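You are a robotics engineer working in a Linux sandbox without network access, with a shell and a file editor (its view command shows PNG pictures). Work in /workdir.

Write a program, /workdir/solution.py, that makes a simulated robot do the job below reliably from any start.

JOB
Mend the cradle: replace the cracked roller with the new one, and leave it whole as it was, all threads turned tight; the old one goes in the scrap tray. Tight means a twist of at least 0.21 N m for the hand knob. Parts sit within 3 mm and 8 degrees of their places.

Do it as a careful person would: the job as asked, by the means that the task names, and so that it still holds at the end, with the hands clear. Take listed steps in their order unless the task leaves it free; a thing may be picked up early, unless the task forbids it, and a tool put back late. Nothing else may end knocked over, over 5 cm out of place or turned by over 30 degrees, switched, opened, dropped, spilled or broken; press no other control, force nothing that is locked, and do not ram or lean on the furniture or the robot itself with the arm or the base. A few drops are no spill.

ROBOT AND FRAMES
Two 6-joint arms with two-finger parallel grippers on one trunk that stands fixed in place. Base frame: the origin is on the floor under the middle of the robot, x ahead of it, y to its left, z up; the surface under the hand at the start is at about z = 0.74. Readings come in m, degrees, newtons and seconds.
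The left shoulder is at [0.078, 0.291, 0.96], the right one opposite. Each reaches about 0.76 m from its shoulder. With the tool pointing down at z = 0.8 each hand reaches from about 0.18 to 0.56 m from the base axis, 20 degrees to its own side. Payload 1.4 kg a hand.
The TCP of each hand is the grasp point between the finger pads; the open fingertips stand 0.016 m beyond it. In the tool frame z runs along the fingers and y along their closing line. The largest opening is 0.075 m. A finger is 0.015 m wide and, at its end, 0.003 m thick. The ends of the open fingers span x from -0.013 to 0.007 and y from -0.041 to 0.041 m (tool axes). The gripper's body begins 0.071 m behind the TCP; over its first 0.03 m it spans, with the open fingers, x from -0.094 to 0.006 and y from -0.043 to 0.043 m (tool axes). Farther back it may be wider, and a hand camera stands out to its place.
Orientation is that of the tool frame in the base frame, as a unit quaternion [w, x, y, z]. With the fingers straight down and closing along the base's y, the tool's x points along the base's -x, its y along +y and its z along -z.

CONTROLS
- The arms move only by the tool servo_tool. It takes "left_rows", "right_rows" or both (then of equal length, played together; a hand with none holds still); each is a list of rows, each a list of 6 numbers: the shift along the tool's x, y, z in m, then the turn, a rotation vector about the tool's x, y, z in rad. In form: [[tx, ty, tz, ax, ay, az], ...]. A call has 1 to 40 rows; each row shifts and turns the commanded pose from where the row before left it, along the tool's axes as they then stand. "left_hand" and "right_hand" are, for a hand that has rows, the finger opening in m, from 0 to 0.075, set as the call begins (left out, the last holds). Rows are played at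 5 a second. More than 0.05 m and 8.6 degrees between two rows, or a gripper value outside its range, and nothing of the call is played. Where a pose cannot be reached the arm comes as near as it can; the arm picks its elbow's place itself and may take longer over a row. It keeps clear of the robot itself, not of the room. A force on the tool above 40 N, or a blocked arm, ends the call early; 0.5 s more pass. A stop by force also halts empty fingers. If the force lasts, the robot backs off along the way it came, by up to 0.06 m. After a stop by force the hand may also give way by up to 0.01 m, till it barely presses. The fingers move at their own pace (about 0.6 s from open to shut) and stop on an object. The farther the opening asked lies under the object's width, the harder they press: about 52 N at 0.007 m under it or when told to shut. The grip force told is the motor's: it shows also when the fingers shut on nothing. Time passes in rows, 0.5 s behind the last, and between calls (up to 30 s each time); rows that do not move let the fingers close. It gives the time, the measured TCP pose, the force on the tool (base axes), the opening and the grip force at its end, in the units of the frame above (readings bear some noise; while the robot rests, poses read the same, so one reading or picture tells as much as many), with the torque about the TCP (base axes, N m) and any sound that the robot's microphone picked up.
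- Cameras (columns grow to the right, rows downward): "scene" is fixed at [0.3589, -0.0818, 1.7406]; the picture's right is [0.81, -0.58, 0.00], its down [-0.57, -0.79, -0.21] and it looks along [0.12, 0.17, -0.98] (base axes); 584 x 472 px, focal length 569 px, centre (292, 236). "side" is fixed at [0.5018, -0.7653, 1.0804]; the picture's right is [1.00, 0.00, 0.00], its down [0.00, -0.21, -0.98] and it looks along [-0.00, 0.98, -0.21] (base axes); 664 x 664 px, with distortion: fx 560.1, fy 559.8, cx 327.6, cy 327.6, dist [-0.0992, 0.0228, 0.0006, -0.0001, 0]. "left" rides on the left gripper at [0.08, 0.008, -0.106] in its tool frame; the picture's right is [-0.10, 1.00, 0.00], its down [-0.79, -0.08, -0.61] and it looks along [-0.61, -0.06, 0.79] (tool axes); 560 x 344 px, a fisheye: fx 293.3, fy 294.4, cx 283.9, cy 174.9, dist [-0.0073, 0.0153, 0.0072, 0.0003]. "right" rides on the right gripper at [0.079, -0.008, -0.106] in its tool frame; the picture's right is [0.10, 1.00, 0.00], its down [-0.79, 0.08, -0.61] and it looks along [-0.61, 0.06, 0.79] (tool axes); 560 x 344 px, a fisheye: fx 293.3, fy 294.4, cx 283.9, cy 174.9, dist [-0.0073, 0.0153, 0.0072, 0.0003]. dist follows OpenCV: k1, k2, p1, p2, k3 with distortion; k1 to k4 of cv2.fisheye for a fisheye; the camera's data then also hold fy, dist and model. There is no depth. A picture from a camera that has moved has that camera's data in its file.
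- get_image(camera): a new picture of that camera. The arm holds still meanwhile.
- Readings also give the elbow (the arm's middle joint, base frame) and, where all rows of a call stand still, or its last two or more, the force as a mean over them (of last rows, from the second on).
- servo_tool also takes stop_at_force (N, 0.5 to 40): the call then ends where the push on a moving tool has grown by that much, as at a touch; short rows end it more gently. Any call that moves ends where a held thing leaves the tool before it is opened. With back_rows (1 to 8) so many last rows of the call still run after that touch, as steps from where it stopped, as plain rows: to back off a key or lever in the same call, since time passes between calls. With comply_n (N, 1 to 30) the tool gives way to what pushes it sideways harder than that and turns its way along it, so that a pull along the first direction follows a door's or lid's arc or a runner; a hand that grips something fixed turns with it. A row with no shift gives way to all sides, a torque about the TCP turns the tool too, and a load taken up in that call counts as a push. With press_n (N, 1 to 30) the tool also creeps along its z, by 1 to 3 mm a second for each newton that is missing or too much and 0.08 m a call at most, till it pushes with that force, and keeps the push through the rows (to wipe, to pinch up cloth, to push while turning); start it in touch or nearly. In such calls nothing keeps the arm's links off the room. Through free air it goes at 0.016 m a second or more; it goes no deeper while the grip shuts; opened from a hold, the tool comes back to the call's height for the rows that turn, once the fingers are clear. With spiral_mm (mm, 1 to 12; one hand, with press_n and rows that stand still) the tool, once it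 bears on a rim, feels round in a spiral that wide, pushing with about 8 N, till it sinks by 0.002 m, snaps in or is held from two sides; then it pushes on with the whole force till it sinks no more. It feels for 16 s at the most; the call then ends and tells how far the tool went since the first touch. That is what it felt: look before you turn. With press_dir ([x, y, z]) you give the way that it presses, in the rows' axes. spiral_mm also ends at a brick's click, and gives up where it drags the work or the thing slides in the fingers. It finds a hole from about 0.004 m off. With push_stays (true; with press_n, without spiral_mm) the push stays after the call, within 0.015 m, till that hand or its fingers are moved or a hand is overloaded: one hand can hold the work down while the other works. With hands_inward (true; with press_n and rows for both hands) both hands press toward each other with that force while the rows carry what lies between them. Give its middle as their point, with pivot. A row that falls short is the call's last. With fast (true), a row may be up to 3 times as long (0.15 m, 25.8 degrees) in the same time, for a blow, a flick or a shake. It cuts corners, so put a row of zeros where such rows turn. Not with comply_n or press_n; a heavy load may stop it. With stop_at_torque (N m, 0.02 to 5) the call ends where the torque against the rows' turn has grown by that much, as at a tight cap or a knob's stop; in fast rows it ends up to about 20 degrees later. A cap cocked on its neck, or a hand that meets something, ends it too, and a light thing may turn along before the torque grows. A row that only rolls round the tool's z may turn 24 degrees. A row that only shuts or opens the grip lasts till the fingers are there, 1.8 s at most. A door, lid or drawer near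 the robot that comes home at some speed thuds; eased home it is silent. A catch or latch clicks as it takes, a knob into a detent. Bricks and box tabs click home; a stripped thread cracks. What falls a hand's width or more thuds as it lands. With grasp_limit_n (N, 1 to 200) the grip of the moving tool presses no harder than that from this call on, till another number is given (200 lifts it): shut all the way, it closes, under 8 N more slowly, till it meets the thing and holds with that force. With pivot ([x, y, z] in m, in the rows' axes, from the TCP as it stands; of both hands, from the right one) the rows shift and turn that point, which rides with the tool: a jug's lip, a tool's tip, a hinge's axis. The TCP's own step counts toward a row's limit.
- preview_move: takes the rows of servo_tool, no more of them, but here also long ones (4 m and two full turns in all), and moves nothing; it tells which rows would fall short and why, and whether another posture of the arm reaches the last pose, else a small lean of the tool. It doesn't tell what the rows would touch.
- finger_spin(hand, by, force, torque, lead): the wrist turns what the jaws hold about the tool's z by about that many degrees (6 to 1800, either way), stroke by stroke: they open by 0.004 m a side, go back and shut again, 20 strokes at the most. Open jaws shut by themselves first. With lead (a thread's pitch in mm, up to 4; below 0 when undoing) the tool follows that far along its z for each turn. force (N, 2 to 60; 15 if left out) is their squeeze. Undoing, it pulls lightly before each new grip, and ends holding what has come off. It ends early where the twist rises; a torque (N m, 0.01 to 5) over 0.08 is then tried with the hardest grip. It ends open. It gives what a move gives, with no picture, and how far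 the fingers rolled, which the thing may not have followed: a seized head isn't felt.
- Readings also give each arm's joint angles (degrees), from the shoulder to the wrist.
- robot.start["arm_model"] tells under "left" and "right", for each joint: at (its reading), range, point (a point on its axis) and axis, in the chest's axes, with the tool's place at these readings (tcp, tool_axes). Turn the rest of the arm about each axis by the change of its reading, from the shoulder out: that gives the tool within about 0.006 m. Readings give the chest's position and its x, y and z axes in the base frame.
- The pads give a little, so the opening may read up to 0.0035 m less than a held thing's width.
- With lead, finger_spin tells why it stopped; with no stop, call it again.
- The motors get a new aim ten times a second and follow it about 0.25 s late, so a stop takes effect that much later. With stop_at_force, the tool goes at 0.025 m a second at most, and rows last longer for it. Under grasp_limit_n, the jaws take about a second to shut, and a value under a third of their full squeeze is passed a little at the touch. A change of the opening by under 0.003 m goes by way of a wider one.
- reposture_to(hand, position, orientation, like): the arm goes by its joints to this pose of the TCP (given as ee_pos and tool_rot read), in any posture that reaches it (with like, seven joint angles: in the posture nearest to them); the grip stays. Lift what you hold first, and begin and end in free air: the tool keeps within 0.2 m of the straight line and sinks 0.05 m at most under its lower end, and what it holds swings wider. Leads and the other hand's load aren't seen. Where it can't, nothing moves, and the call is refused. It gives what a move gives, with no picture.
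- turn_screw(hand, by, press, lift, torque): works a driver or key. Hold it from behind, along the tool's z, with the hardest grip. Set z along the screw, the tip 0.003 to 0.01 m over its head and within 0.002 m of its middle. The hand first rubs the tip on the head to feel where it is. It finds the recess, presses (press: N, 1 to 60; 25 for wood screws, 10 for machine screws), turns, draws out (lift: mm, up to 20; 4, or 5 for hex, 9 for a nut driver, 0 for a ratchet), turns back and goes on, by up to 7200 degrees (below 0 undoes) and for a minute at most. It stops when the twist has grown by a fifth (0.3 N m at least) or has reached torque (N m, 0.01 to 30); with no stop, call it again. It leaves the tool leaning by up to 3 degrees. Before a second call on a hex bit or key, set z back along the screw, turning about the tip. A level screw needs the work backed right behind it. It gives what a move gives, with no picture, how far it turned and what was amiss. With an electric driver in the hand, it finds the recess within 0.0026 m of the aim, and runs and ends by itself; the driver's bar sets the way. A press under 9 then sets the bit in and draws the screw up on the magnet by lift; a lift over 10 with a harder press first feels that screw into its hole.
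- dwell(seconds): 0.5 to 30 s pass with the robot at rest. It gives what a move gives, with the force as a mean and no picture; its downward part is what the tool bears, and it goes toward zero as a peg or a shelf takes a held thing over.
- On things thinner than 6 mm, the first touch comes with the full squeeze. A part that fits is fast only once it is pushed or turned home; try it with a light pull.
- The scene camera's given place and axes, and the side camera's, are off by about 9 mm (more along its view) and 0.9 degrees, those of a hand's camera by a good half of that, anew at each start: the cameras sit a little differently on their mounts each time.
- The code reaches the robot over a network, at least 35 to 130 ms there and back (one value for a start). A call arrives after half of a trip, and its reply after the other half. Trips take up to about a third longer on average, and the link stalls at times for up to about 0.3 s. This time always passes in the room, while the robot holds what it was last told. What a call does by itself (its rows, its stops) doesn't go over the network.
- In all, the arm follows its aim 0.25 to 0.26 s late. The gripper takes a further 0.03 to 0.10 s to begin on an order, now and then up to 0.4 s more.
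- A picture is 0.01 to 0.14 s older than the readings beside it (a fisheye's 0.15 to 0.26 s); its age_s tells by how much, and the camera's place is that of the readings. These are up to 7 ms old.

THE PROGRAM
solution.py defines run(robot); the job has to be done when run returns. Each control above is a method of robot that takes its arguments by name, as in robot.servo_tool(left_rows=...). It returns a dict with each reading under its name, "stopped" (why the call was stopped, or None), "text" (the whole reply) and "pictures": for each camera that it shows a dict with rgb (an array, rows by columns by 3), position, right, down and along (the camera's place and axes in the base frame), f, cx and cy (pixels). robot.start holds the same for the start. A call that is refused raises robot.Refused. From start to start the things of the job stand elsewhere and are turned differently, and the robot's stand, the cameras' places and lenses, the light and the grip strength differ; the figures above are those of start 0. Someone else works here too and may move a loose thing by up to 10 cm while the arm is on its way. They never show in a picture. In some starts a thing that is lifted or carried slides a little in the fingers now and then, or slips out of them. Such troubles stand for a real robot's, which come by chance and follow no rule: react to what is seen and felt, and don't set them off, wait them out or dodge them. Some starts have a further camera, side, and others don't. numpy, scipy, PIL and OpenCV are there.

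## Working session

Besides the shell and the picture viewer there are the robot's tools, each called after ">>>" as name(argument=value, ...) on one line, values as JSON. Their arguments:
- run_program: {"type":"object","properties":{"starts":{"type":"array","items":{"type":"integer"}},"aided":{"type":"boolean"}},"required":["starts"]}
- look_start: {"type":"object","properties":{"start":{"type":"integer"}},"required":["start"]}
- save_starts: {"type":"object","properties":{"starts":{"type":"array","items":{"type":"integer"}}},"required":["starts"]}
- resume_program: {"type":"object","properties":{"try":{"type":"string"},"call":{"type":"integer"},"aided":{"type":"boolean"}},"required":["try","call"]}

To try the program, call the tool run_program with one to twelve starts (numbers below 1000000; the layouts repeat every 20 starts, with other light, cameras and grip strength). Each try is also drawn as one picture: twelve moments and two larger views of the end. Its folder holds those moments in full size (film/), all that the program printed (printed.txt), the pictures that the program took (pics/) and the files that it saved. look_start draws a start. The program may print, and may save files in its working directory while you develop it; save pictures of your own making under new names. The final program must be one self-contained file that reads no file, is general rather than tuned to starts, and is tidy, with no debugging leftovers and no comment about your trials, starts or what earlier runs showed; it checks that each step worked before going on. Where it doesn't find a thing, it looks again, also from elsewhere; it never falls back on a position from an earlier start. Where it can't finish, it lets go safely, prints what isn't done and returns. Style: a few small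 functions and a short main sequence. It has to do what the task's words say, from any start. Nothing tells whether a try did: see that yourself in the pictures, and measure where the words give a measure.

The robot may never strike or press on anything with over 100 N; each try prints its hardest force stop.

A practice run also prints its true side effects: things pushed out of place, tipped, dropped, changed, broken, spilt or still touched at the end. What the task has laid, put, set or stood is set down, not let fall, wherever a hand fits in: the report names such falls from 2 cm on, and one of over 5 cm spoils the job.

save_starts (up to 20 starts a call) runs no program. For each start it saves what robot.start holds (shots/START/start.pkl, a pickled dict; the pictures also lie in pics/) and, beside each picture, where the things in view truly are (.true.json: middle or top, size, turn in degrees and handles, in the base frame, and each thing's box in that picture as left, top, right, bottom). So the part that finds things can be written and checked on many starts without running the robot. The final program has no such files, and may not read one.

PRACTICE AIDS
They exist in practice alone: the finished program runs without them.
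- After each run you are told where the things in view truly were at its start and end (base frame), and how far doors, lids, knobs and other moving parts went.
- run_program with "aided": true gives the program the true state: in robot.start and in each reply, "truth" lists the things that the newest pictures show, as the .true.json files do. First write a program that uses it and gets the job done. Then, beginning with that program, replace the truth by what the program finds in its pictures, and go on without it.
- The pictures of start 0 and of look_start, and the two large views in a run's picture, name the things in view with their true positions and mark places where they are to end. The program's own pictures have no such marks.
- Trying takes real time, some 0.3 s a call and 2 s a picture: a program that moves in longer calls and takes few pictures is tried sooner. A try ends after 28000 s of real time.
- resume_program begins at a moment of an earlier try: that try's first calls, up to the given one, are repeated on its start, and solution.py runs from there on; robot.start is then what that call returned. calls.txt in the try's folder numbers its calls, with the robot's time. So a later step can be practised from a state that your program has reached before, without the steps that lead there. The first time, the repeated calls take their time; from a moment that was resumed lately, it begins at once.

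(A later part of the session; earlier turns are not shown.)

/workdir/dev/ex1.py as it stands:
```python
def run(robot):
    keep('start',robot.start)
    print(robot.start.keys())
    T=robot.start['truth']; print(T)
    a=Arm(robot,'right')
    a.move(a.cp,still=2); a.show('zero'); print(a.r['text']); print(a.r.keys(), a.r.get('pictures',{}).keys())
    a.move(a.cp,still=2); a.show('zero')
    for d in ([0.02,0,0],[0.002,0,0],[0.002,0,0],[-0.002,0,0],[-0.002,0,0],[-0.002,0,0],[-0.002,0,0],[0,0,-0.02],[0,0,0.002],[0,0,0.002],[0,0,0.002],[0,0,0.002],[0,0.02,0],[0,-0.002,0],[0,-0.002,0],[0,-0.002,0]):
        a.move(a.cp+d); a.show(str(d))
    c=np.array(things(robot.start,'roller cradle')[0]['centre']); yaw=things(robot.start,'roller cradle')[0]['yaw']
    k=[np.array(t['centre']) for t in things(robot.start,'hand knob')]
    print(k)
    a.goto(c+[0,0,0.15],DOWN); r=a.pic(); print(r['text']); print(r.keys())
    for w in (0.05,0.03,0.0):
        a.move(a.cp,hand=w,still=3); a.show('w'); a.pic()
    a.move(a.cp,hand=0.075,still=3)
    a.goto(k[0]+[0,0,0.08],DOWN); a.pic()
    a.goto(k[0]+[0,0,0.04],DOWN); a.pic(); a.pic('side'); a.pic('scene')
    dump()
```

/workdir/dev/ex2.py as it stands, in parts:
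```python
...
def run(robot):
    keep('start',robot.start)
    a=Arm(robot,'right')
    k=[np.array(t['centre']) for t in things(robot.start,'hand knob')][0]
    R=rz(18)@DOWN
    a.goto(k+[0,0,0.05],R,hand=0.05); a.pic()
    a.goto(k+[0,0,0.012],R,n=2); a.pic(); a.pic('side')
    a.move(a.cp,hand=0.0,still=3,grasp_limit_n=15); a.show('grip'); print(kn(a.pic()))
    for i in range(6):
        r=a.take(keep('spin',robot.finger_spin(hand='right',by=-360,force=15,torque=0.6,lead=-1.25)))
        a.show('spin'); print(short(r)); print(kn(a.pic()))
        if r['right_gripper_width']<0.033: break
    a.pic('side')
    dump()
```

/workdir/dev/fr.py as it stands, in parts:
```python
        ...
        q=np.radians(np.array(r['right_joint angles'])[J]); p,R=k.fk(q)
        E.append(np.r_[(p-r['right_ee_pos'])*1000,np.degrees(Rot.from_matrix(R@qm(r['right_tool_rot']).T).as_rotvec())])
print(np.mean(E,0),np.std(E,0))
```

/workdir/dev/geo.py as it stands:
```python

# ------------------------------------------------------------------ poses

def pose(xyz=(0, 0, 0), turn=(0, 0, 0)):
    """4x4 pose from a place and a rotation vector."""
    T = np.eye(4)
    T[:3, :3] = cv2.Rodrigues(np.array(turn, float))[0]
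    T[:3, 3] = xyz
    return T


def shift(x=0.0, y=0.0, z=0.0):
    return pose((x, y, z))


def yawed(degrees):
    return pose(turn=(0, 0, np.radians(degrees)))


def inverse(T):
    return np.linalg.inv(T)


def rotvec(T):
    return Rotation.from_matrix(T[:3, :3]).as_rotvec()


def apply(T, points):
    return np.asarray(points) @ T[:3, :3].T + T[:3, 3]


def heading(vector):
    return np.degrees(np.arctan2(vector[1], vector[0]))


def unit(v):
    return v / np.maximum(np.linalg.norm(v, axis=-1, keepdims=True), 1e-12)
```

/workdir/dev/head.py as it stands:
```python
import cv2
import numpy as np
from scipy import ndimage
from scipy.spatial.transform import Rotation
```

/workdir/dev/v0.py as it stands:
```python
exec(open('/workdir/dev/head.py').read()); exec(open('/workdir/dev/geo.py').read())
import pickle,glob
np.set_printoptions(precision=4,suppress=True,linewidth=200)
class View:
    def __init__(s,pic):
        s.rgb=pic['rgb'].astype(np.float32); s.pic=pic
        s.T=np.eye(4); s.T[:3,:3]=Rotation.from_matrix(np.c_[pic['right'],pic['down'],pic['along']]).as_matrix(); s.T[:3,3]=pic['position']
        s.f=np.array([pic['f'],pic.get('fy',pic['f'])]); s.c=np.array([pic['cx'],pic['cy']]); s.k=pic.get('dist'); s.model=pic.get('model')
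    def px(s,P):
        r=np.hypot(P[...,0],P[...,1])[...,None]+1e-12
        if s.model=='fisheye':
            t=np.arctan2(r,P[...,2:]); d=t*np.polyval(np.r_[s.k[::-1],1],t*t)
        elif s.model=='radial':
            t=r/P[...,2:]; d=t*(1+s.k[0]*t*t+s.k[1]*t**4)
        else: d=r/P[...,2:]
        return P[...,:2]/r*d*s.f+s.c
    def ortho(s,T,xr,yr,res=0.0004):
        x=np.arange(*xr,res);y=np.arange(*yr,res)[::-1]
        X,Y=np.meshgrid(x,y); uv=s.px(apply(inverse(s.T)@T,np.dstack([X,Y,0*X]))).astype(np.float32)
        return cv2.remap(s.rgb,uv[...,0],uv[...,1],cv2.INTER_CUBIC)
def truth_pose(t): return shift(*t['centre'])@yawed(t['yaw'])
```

View /workdir/v/a.png

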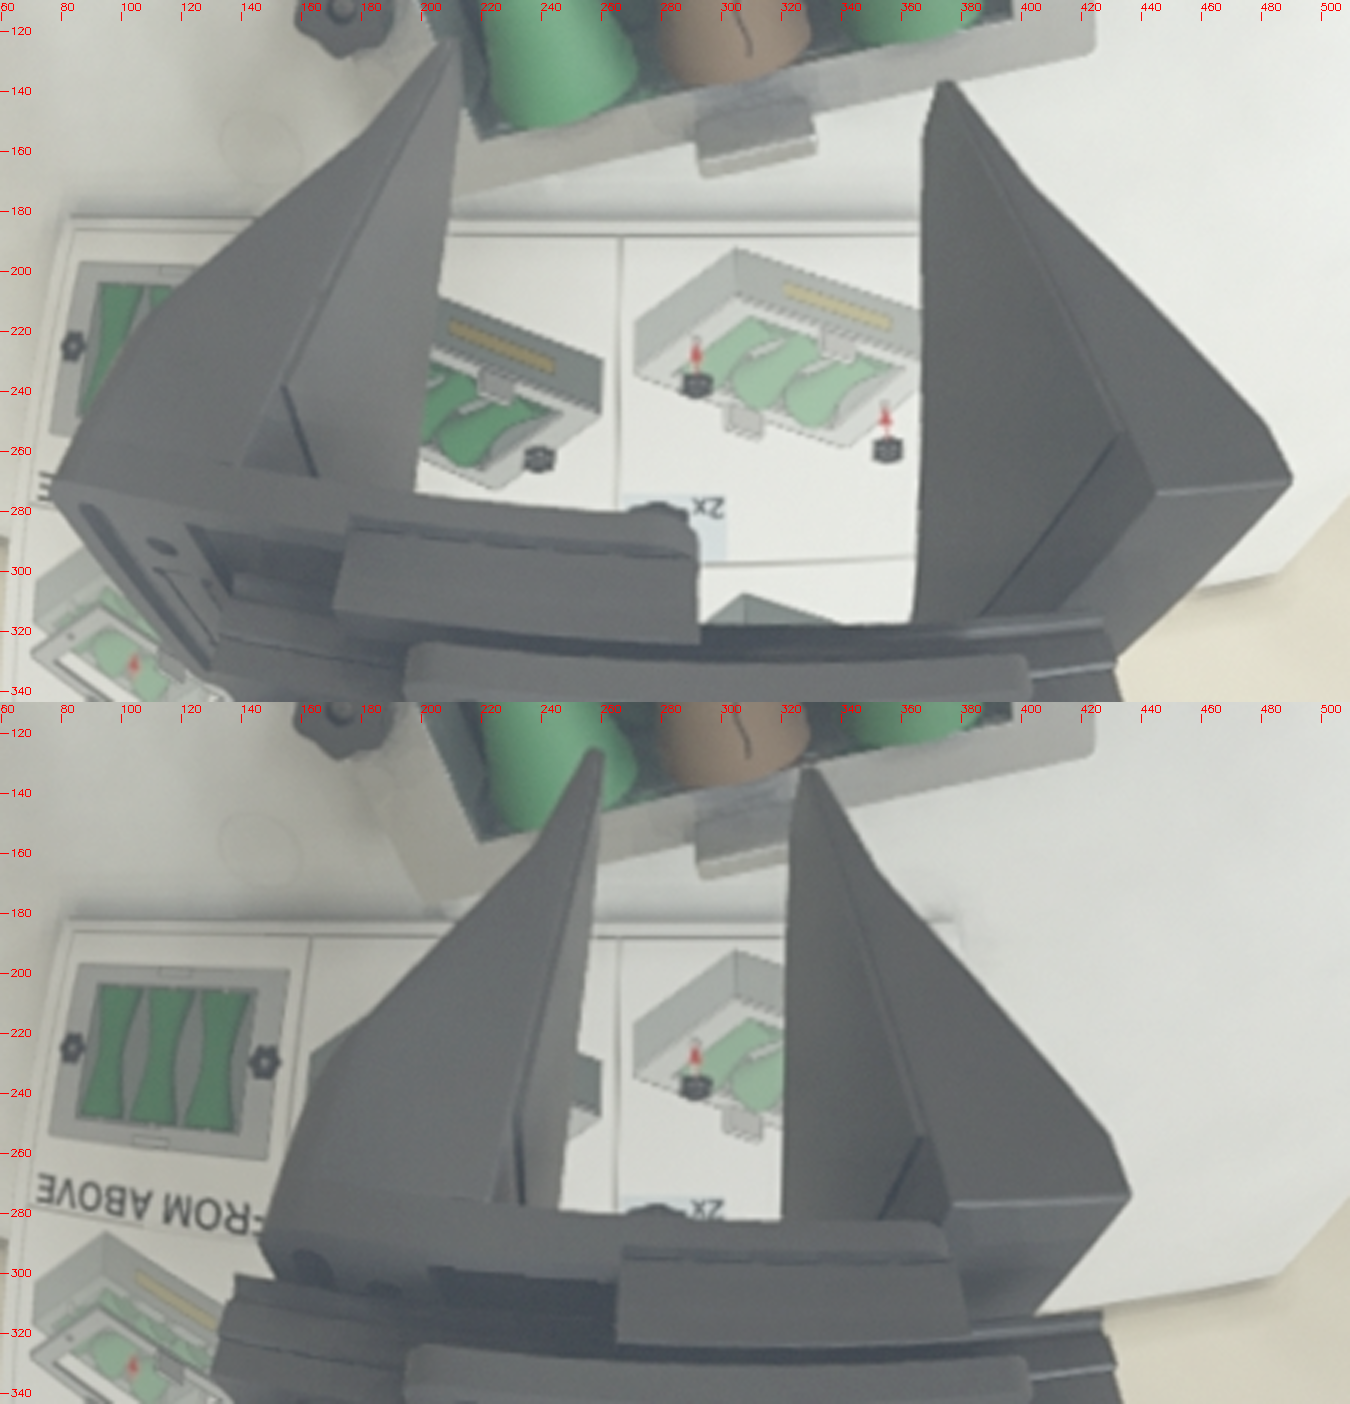

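```bash
cd /workdir/dev; cat > v1.py <<'EOF'
exec(open('/workdir/dev/v0.py').read())
def channels(rgb):
    im=cv2.GaussianBlur(rgb,(0,0),0.8)
    top=im.max(2); pale=(top>np.percentile(top,55))&(np.ptp(im,axis=2)<0.25*top)
    white=np.median(im[pale],0); im=im/white
    r,g,b=im.transpose(2,0,1)
    return dict(dark=-im.max(2),light=im.min(2),green=2*(g-(r+b)/2),brown=2*(r-(g+b)/2),any=im.mean(2))
def sample(ch,uv):
    uv=uv.astype(np.float32)
    return cv2.remap(ch,uv[...,0],uv[...,1],cv2.INTER_LINEAR,borderMode=cv2.BORDER_CONSTANT,borderValue=float('nan'))
def edges(v,ch,P,O,reach):
    "P,O in camera frame. returns offset (px) & strength"
    t=np.arange(-reach-1,reach+1.01,0.5)
    sc=np.linalg.norm(P,axis=1)/v.f[0]
    prof=sample(v.ch[ch],v.px(P[:,None]+O[:,None]*(t[None,:,None]*sc[:,None,None])))
    g=np.nan_to_num(prof[:,:-2]-prof[:,2:]); t=t[1:-1]
    if ch=='any': g=abs(g)
    i=np.argmax((g*np.exp(-0.5*(t/reach)**2))[:,1:-1],1)+1; n=np.arange(len(P))
    a,b,c=g[n,i-1],g[n,i],g[n,i+1]
    d=np.clip(0.5*(a-c)/np.minimum(a-2*b+c,-1e-6),-1,1)
    return t[i]+0.5*d,b*np.isfinite(prof).all(1)
def polyline(V,n):
    V=np.array(V,float); P=[];T=[]
    for a,b,k in zip(V[:-1],V[1:],n):
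        s=(np.arange(k)+.5)/k; P.append(a+(b-a)*s[:,None]); T.append(np.tile(unit(b-a),(k,1)))
    return np.vstack(P),np.vstack(T)
def overlay(v,Ps,name=None,sc=2,col=(0,0,255),im=None):
    if im is None: im=cv2.resize(v.rgb.astype(np.uint8)[...,::-1],None,fx=sc,fy=sc,interpolation=cv2.INTER_CUBIC)
    for u in v.px(Ps):
        if np.isfinite(u).all() and abs(u).max()<2000: cv2.circle(im,tuple(((u+.5)*sc*16-8).astype(int)),12,col,-1,cv2.LINE_AA,4)
    return im
EOF
cat > fing.py <<'EOF'
exec(open('/workdir/dev/v1.py').read())
from scipy.optimize import least_squares
from scipy.sparse import lil_matrix
def qp(r,s):
    q=r[s+'_tool_rot']; T=shift(*r[s+'_ee_pos']); T[:3,:3]=Rotation.from_quat(q[1:]+q[:1]).as_matrix(); return T
V=[]
for i in range(20):
    r=pickle.load(open(f'../shots/{i}/start.pkl','rb'))
    for s in('left','right'):
        v=View(r['pictures'][s]); v.ch=channels(v.rgb); v.mount=inverse(qp(r,s))@v.T; v.w=r[s+'_gripper_width']; v.s=s; v.i=i; V.append(v)
for s in('left','right'):
    M=np.array([v.mount for v in V if v.s==s]); print(M.mean(0),M.std(0).max()); print({(v.f[0],v.c[0]) for v in V})
# finger polyline: inner far edge -> tip -> outer edge
def shape(g): return [[g[0],0,-0.03],[g[1],0,-0.005],[g[2],0,0.016],[g[3],0,0.016],[g[3],g[4],0.016],[g[5],g[6],g[7]],[g[8],g[9],-0.04]]
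N=[10,10,6,2,12,16]
def contour(g,w):
    P,T=polyline(shape(g),N); P=P+[0,w/2,0]; m=np.array([1,-1,1])
    return np.vstack([P,P*m]),np.vstack([T,-T*m])
g=np.array([-0.05,-0.025,-0.007,0.006,0.002,0.006,0.007,-0.008,0.006,0.018])
X=np.zeros((len(V),6))
def cam(v,x): return v.mount@pose(x[:3],x[3:])
def get(v,x,g):
    P,T=contour(g,v.w); C=inverse(cam(v,x)); P=apply(C,P); T=T@C[:3,:3].T
    return P,unit(np.cross(P,T))
for it,reach in enumerate([14,14,10,8,6,4,3,3]):
    obs=[]
    for v,x in zip(V,X):
        P,O=get(v,x,g); d,s=edges(v,'dark',P,O,reach)
        Q=P+O*(d*np.linalg.norm(P,axis=1)/v.f[0])[:,None]
        obs.append((unit(Q),np.clip((s-0.03)/0.1,0,1)))
    def res(z):
        g=z[:10];X=z[10:].reshape(-1,6);R=[]
        for v,x,(Q,w) in zip(V,X,obs):
            P,O=get(v,x,g); R.append((Q*O).sum(1)*v.f[0]*w); R.append(x/[.002,.002,.004,.005,.005,.005]*1.0)
        return np.concatenate(R)
    n=2*sum(N)+6; S=lil_matrix((n*len(V),10+6*len(V)));S[:,:10]=1
    for k in range(len(V)): S[k*n:k*n+n,10+6*k:16+6*k]=1
    o=least_squares(res,np.r_[g,X.ravel()],jac_sparsity=S,x_scale=1e-3,loss='soft_l1',f_scale=max(.5,reach/6),max_nfev=15)
    g=o.x[:10];X=o.x[10:].reshape(-1,6); print(reach,g*1000,np.median(abs(o.fun)))
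print(X.mean(0)*1000,X.std(0)*1000); print((X*1000).round(1)[:12])
ims=[overlay(v,get(v,x,g)[0])[200:560,150:1000] for v,x in list(zip(V,X))[:6]]
cv2.imwrite('../v/a.png',np.vstack([np.hstack(ims[i:i+2]) for i in (0,2,4)]))
EOF
time python3 fing.py
```

```text
[[-0.0975 -0.787  -0.6092  0.0795]
 [ 0.9952 -0.077  -0.0599  0.0078]
 [ 0.0002 -0.6121  0.7907 -0.106 ]
 [ 0.      0.      0.      1.    ]] 0.0012832349138697124
{(np.float64(293.3), np.float64(283.9))}
[[ 0.0973 -0.7869 -0.6094  0.0797]
 [ 0.9953  0.0771  0.0594 -0.0078]
 [ 0.0002 -0.6123  0.7906 -0.1076]
 [ 0.      0.      0.      1.    ]] 0.001074089334655345
{(np.float64(293.3), np.float64(283.9))}
14 [-73.9632 -45.5704  14.206    6.2963  -3.0203  39.7727 -15.8328 -47.9315 -25.3635  54.2036] 0.0
14 [-77.4294 -46.8226 108.8196   6.4506  -1.2766  46.7199 -18.364  -61.0474 -28.0862  57.9454] 0.0
10 [-78.0285 -48.6639 128.068    7.0398  -1.9934  51.3405 -21.4938 -66.9818 -59.3783  94.5692] 0.0
8 [ -79.3745  -47.4519  115.0456    6.8755   -0.9468   50.8126  -20.758   -66.2136 -116.1068  159.1195] 0.0
6 [ -78.6633  -48.6836  148.0051    7.1478   -2.1662   52.949   -22.3934  -67.9725 -120.2099  163.1703] 0.0
4 [ -79.0493  -49.7241  146.0084    7.4874   -2.0529   50.6772  -21.0747  -64.231  -140.4453  187.1095] 0.0
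3 [ -80.111   -46.682   120.6225    7.4762   -1.8004   48.9143  -19.8277  -60.6942 -149.9896  198.1755] 0.0
3 [ -77.0686  -46.2691  152.2465    7.4316   -1.647    49.2037  -19.4415  -61.1505 -162.3457  212.2806] 0.0
[-0.1513 -0.499  -2.5394 -2.0426  0.1923 -0.1504] [ 3.1771  3.5625 10.049  12.0999 17.0127 12.2209]
[[ -0.7  -5.8   3.3   1.3  14.7   0.9]
 [  0.7   2.3   2.6   1.1  -2.6  -2.3]
 [ -0.5   0.2   0.4   0.   -9.3 -39.6]
 [  1.8   0.   11.8  -5.9   4.5   0.5]
 [ -2.5   1.9 -12.   -1.  -11.    0.1]
 [  1.    0.8   0.9  -0.8   6.1   2.3]
 [ -0.7  -2.1   2.1   0.5  -3.3 -19.3]
 [  1.1  -4.7  -1.4   1.2  -1.2  -1.4]
 [ -0.4  -6.8  -0.1   1.5   6.1  -1. ]
 [  0.6   2.2   1.2  -1.1  31.3  -0.9]
 [ -0.1  -0.5  -8.4  -0.1  12.2 -11.3]
 [  5.4   0.2  -3.9  -0.   -0.3   3.5]]
real	0m15.873s
user	0m15.374s
sys	0m0.409s
```

View /workdir/v/a.png

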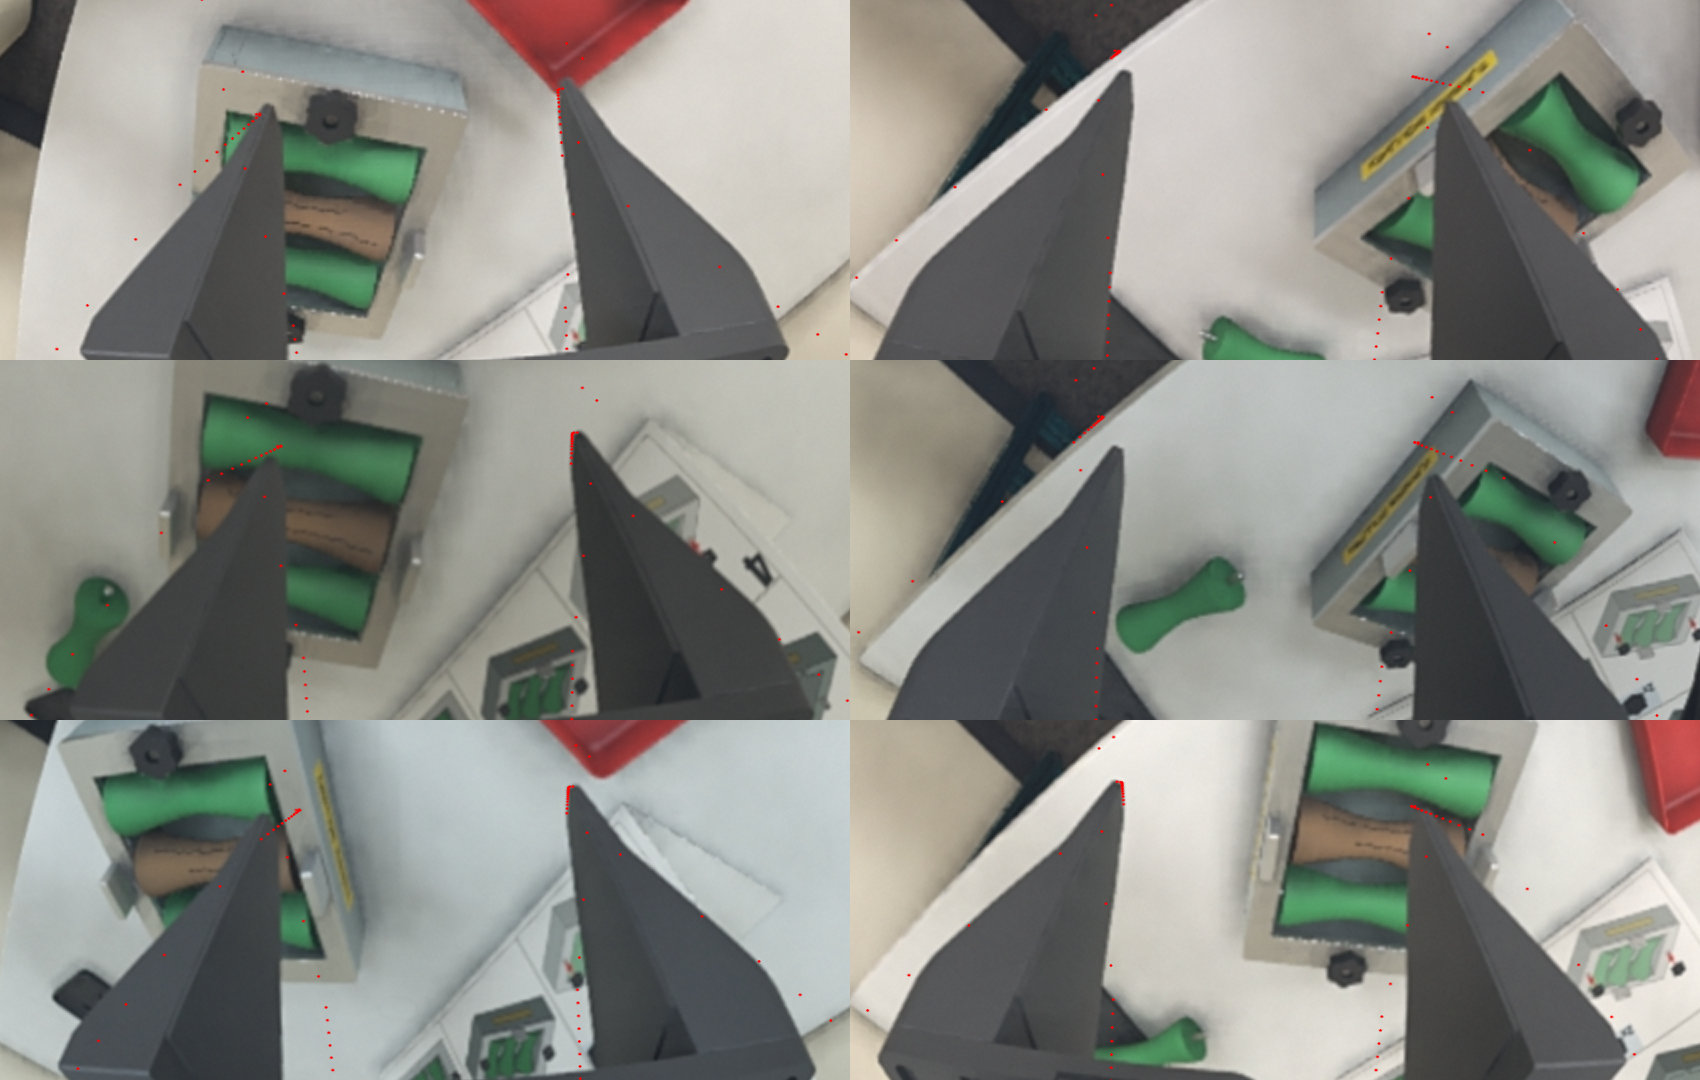

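```bash
cd /workdir/dev; sed -i 's/return P,unit(np.cross(P,T))/return P,unit(np.cross(T,P))/; s/\[200:560,150:1000\]/[220:520,250:900]/' fing.py; python3 fing.py | tail -22
```

```text
{(np.float64(293.3), np.float64(283.9))}
14 [-38.5638 -22.6899  -6.5957   5.4299   2.8858  15.3494   2.4698 -23.6441  12.5632  11.9619] 0.3071739080455651
14 [-37.773  -22.1547  -6.1674   5.8374   2.7203  12.6424   3.7632 -19.8366  11.0686  13.6849] 0.25266809400541557
10 [-38.1161 -22.3152  -6.3144   5.6268   2.769   10.6104   4.7304 -17.2149  10.0227  14.7024] 0.19029420117893545
8 [-38.1596 -22.4252  -6.4347   5.5178   2.7534   9.415    5.3406 -15.8104   9.4998  15.197 ] 0.15414514881422386
6 [-38.1643 -22.5375  -6.4564   5.4084   2.7599   8.6195   5.7097 -14.8633   9.1893  15.4752] 0.12936306101248268
4 [-38.2014 -22.6658  -6.3237   5.3977   2.7508   8.3017   5.8816 -14.5449   9.2617  15.3768] 0.10677365752467226
3 [-38.2118 -22.6762  -6.1587   5.4316   2.7617   8.2074   5.9422 -14.4153   9.3717  15.2709] 0.09819509244297689
3 [-38.2354 -22.6975  -6.1534   5.4653   2.7528   8.1807   5.9583 -14.3255   9.3325  15.3263] 0.0984717637305253
[-0.4351  0.1256  0.2539  0.0408  0.6159  0.1075] [3.2821 3.154  6.5996 5.9521 5.5519 6.4611]
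[[-0.4 -1.1 -6.9 -1.7  1.1  8.2]
 [-4.7 -1.2  8.2  5.8 -6.5 -9.7]
 [-1.2  1.  -1.3  1.4 -2.2 -2.3]
 [-0.9 -4.2  4.9 -0.4 -6.9 -8.9]
 [ 0.4  1.9 -0.3  0.1 -0.7  1.7]
 [ 0.8  2.1 -0.5 -1.8 -0.1 -6.6]
 [-3.2  0.7 -8.9  5.  -0.6  1.4]
 [-0.3  4.1  2.1  0.4 -0.1 -1.6]
 [-0.5 -3.2 -8.3 10.3  1.8  4.2]
 [ 2.9  2.7  4.  -8.2 -0.3 -0.4]
 [ 3.9 -2.5 -9.  13.2  9.8 -0.8]
 [ 2.7  1.5  0.9  0.9 -0.3 -2.2]]
```

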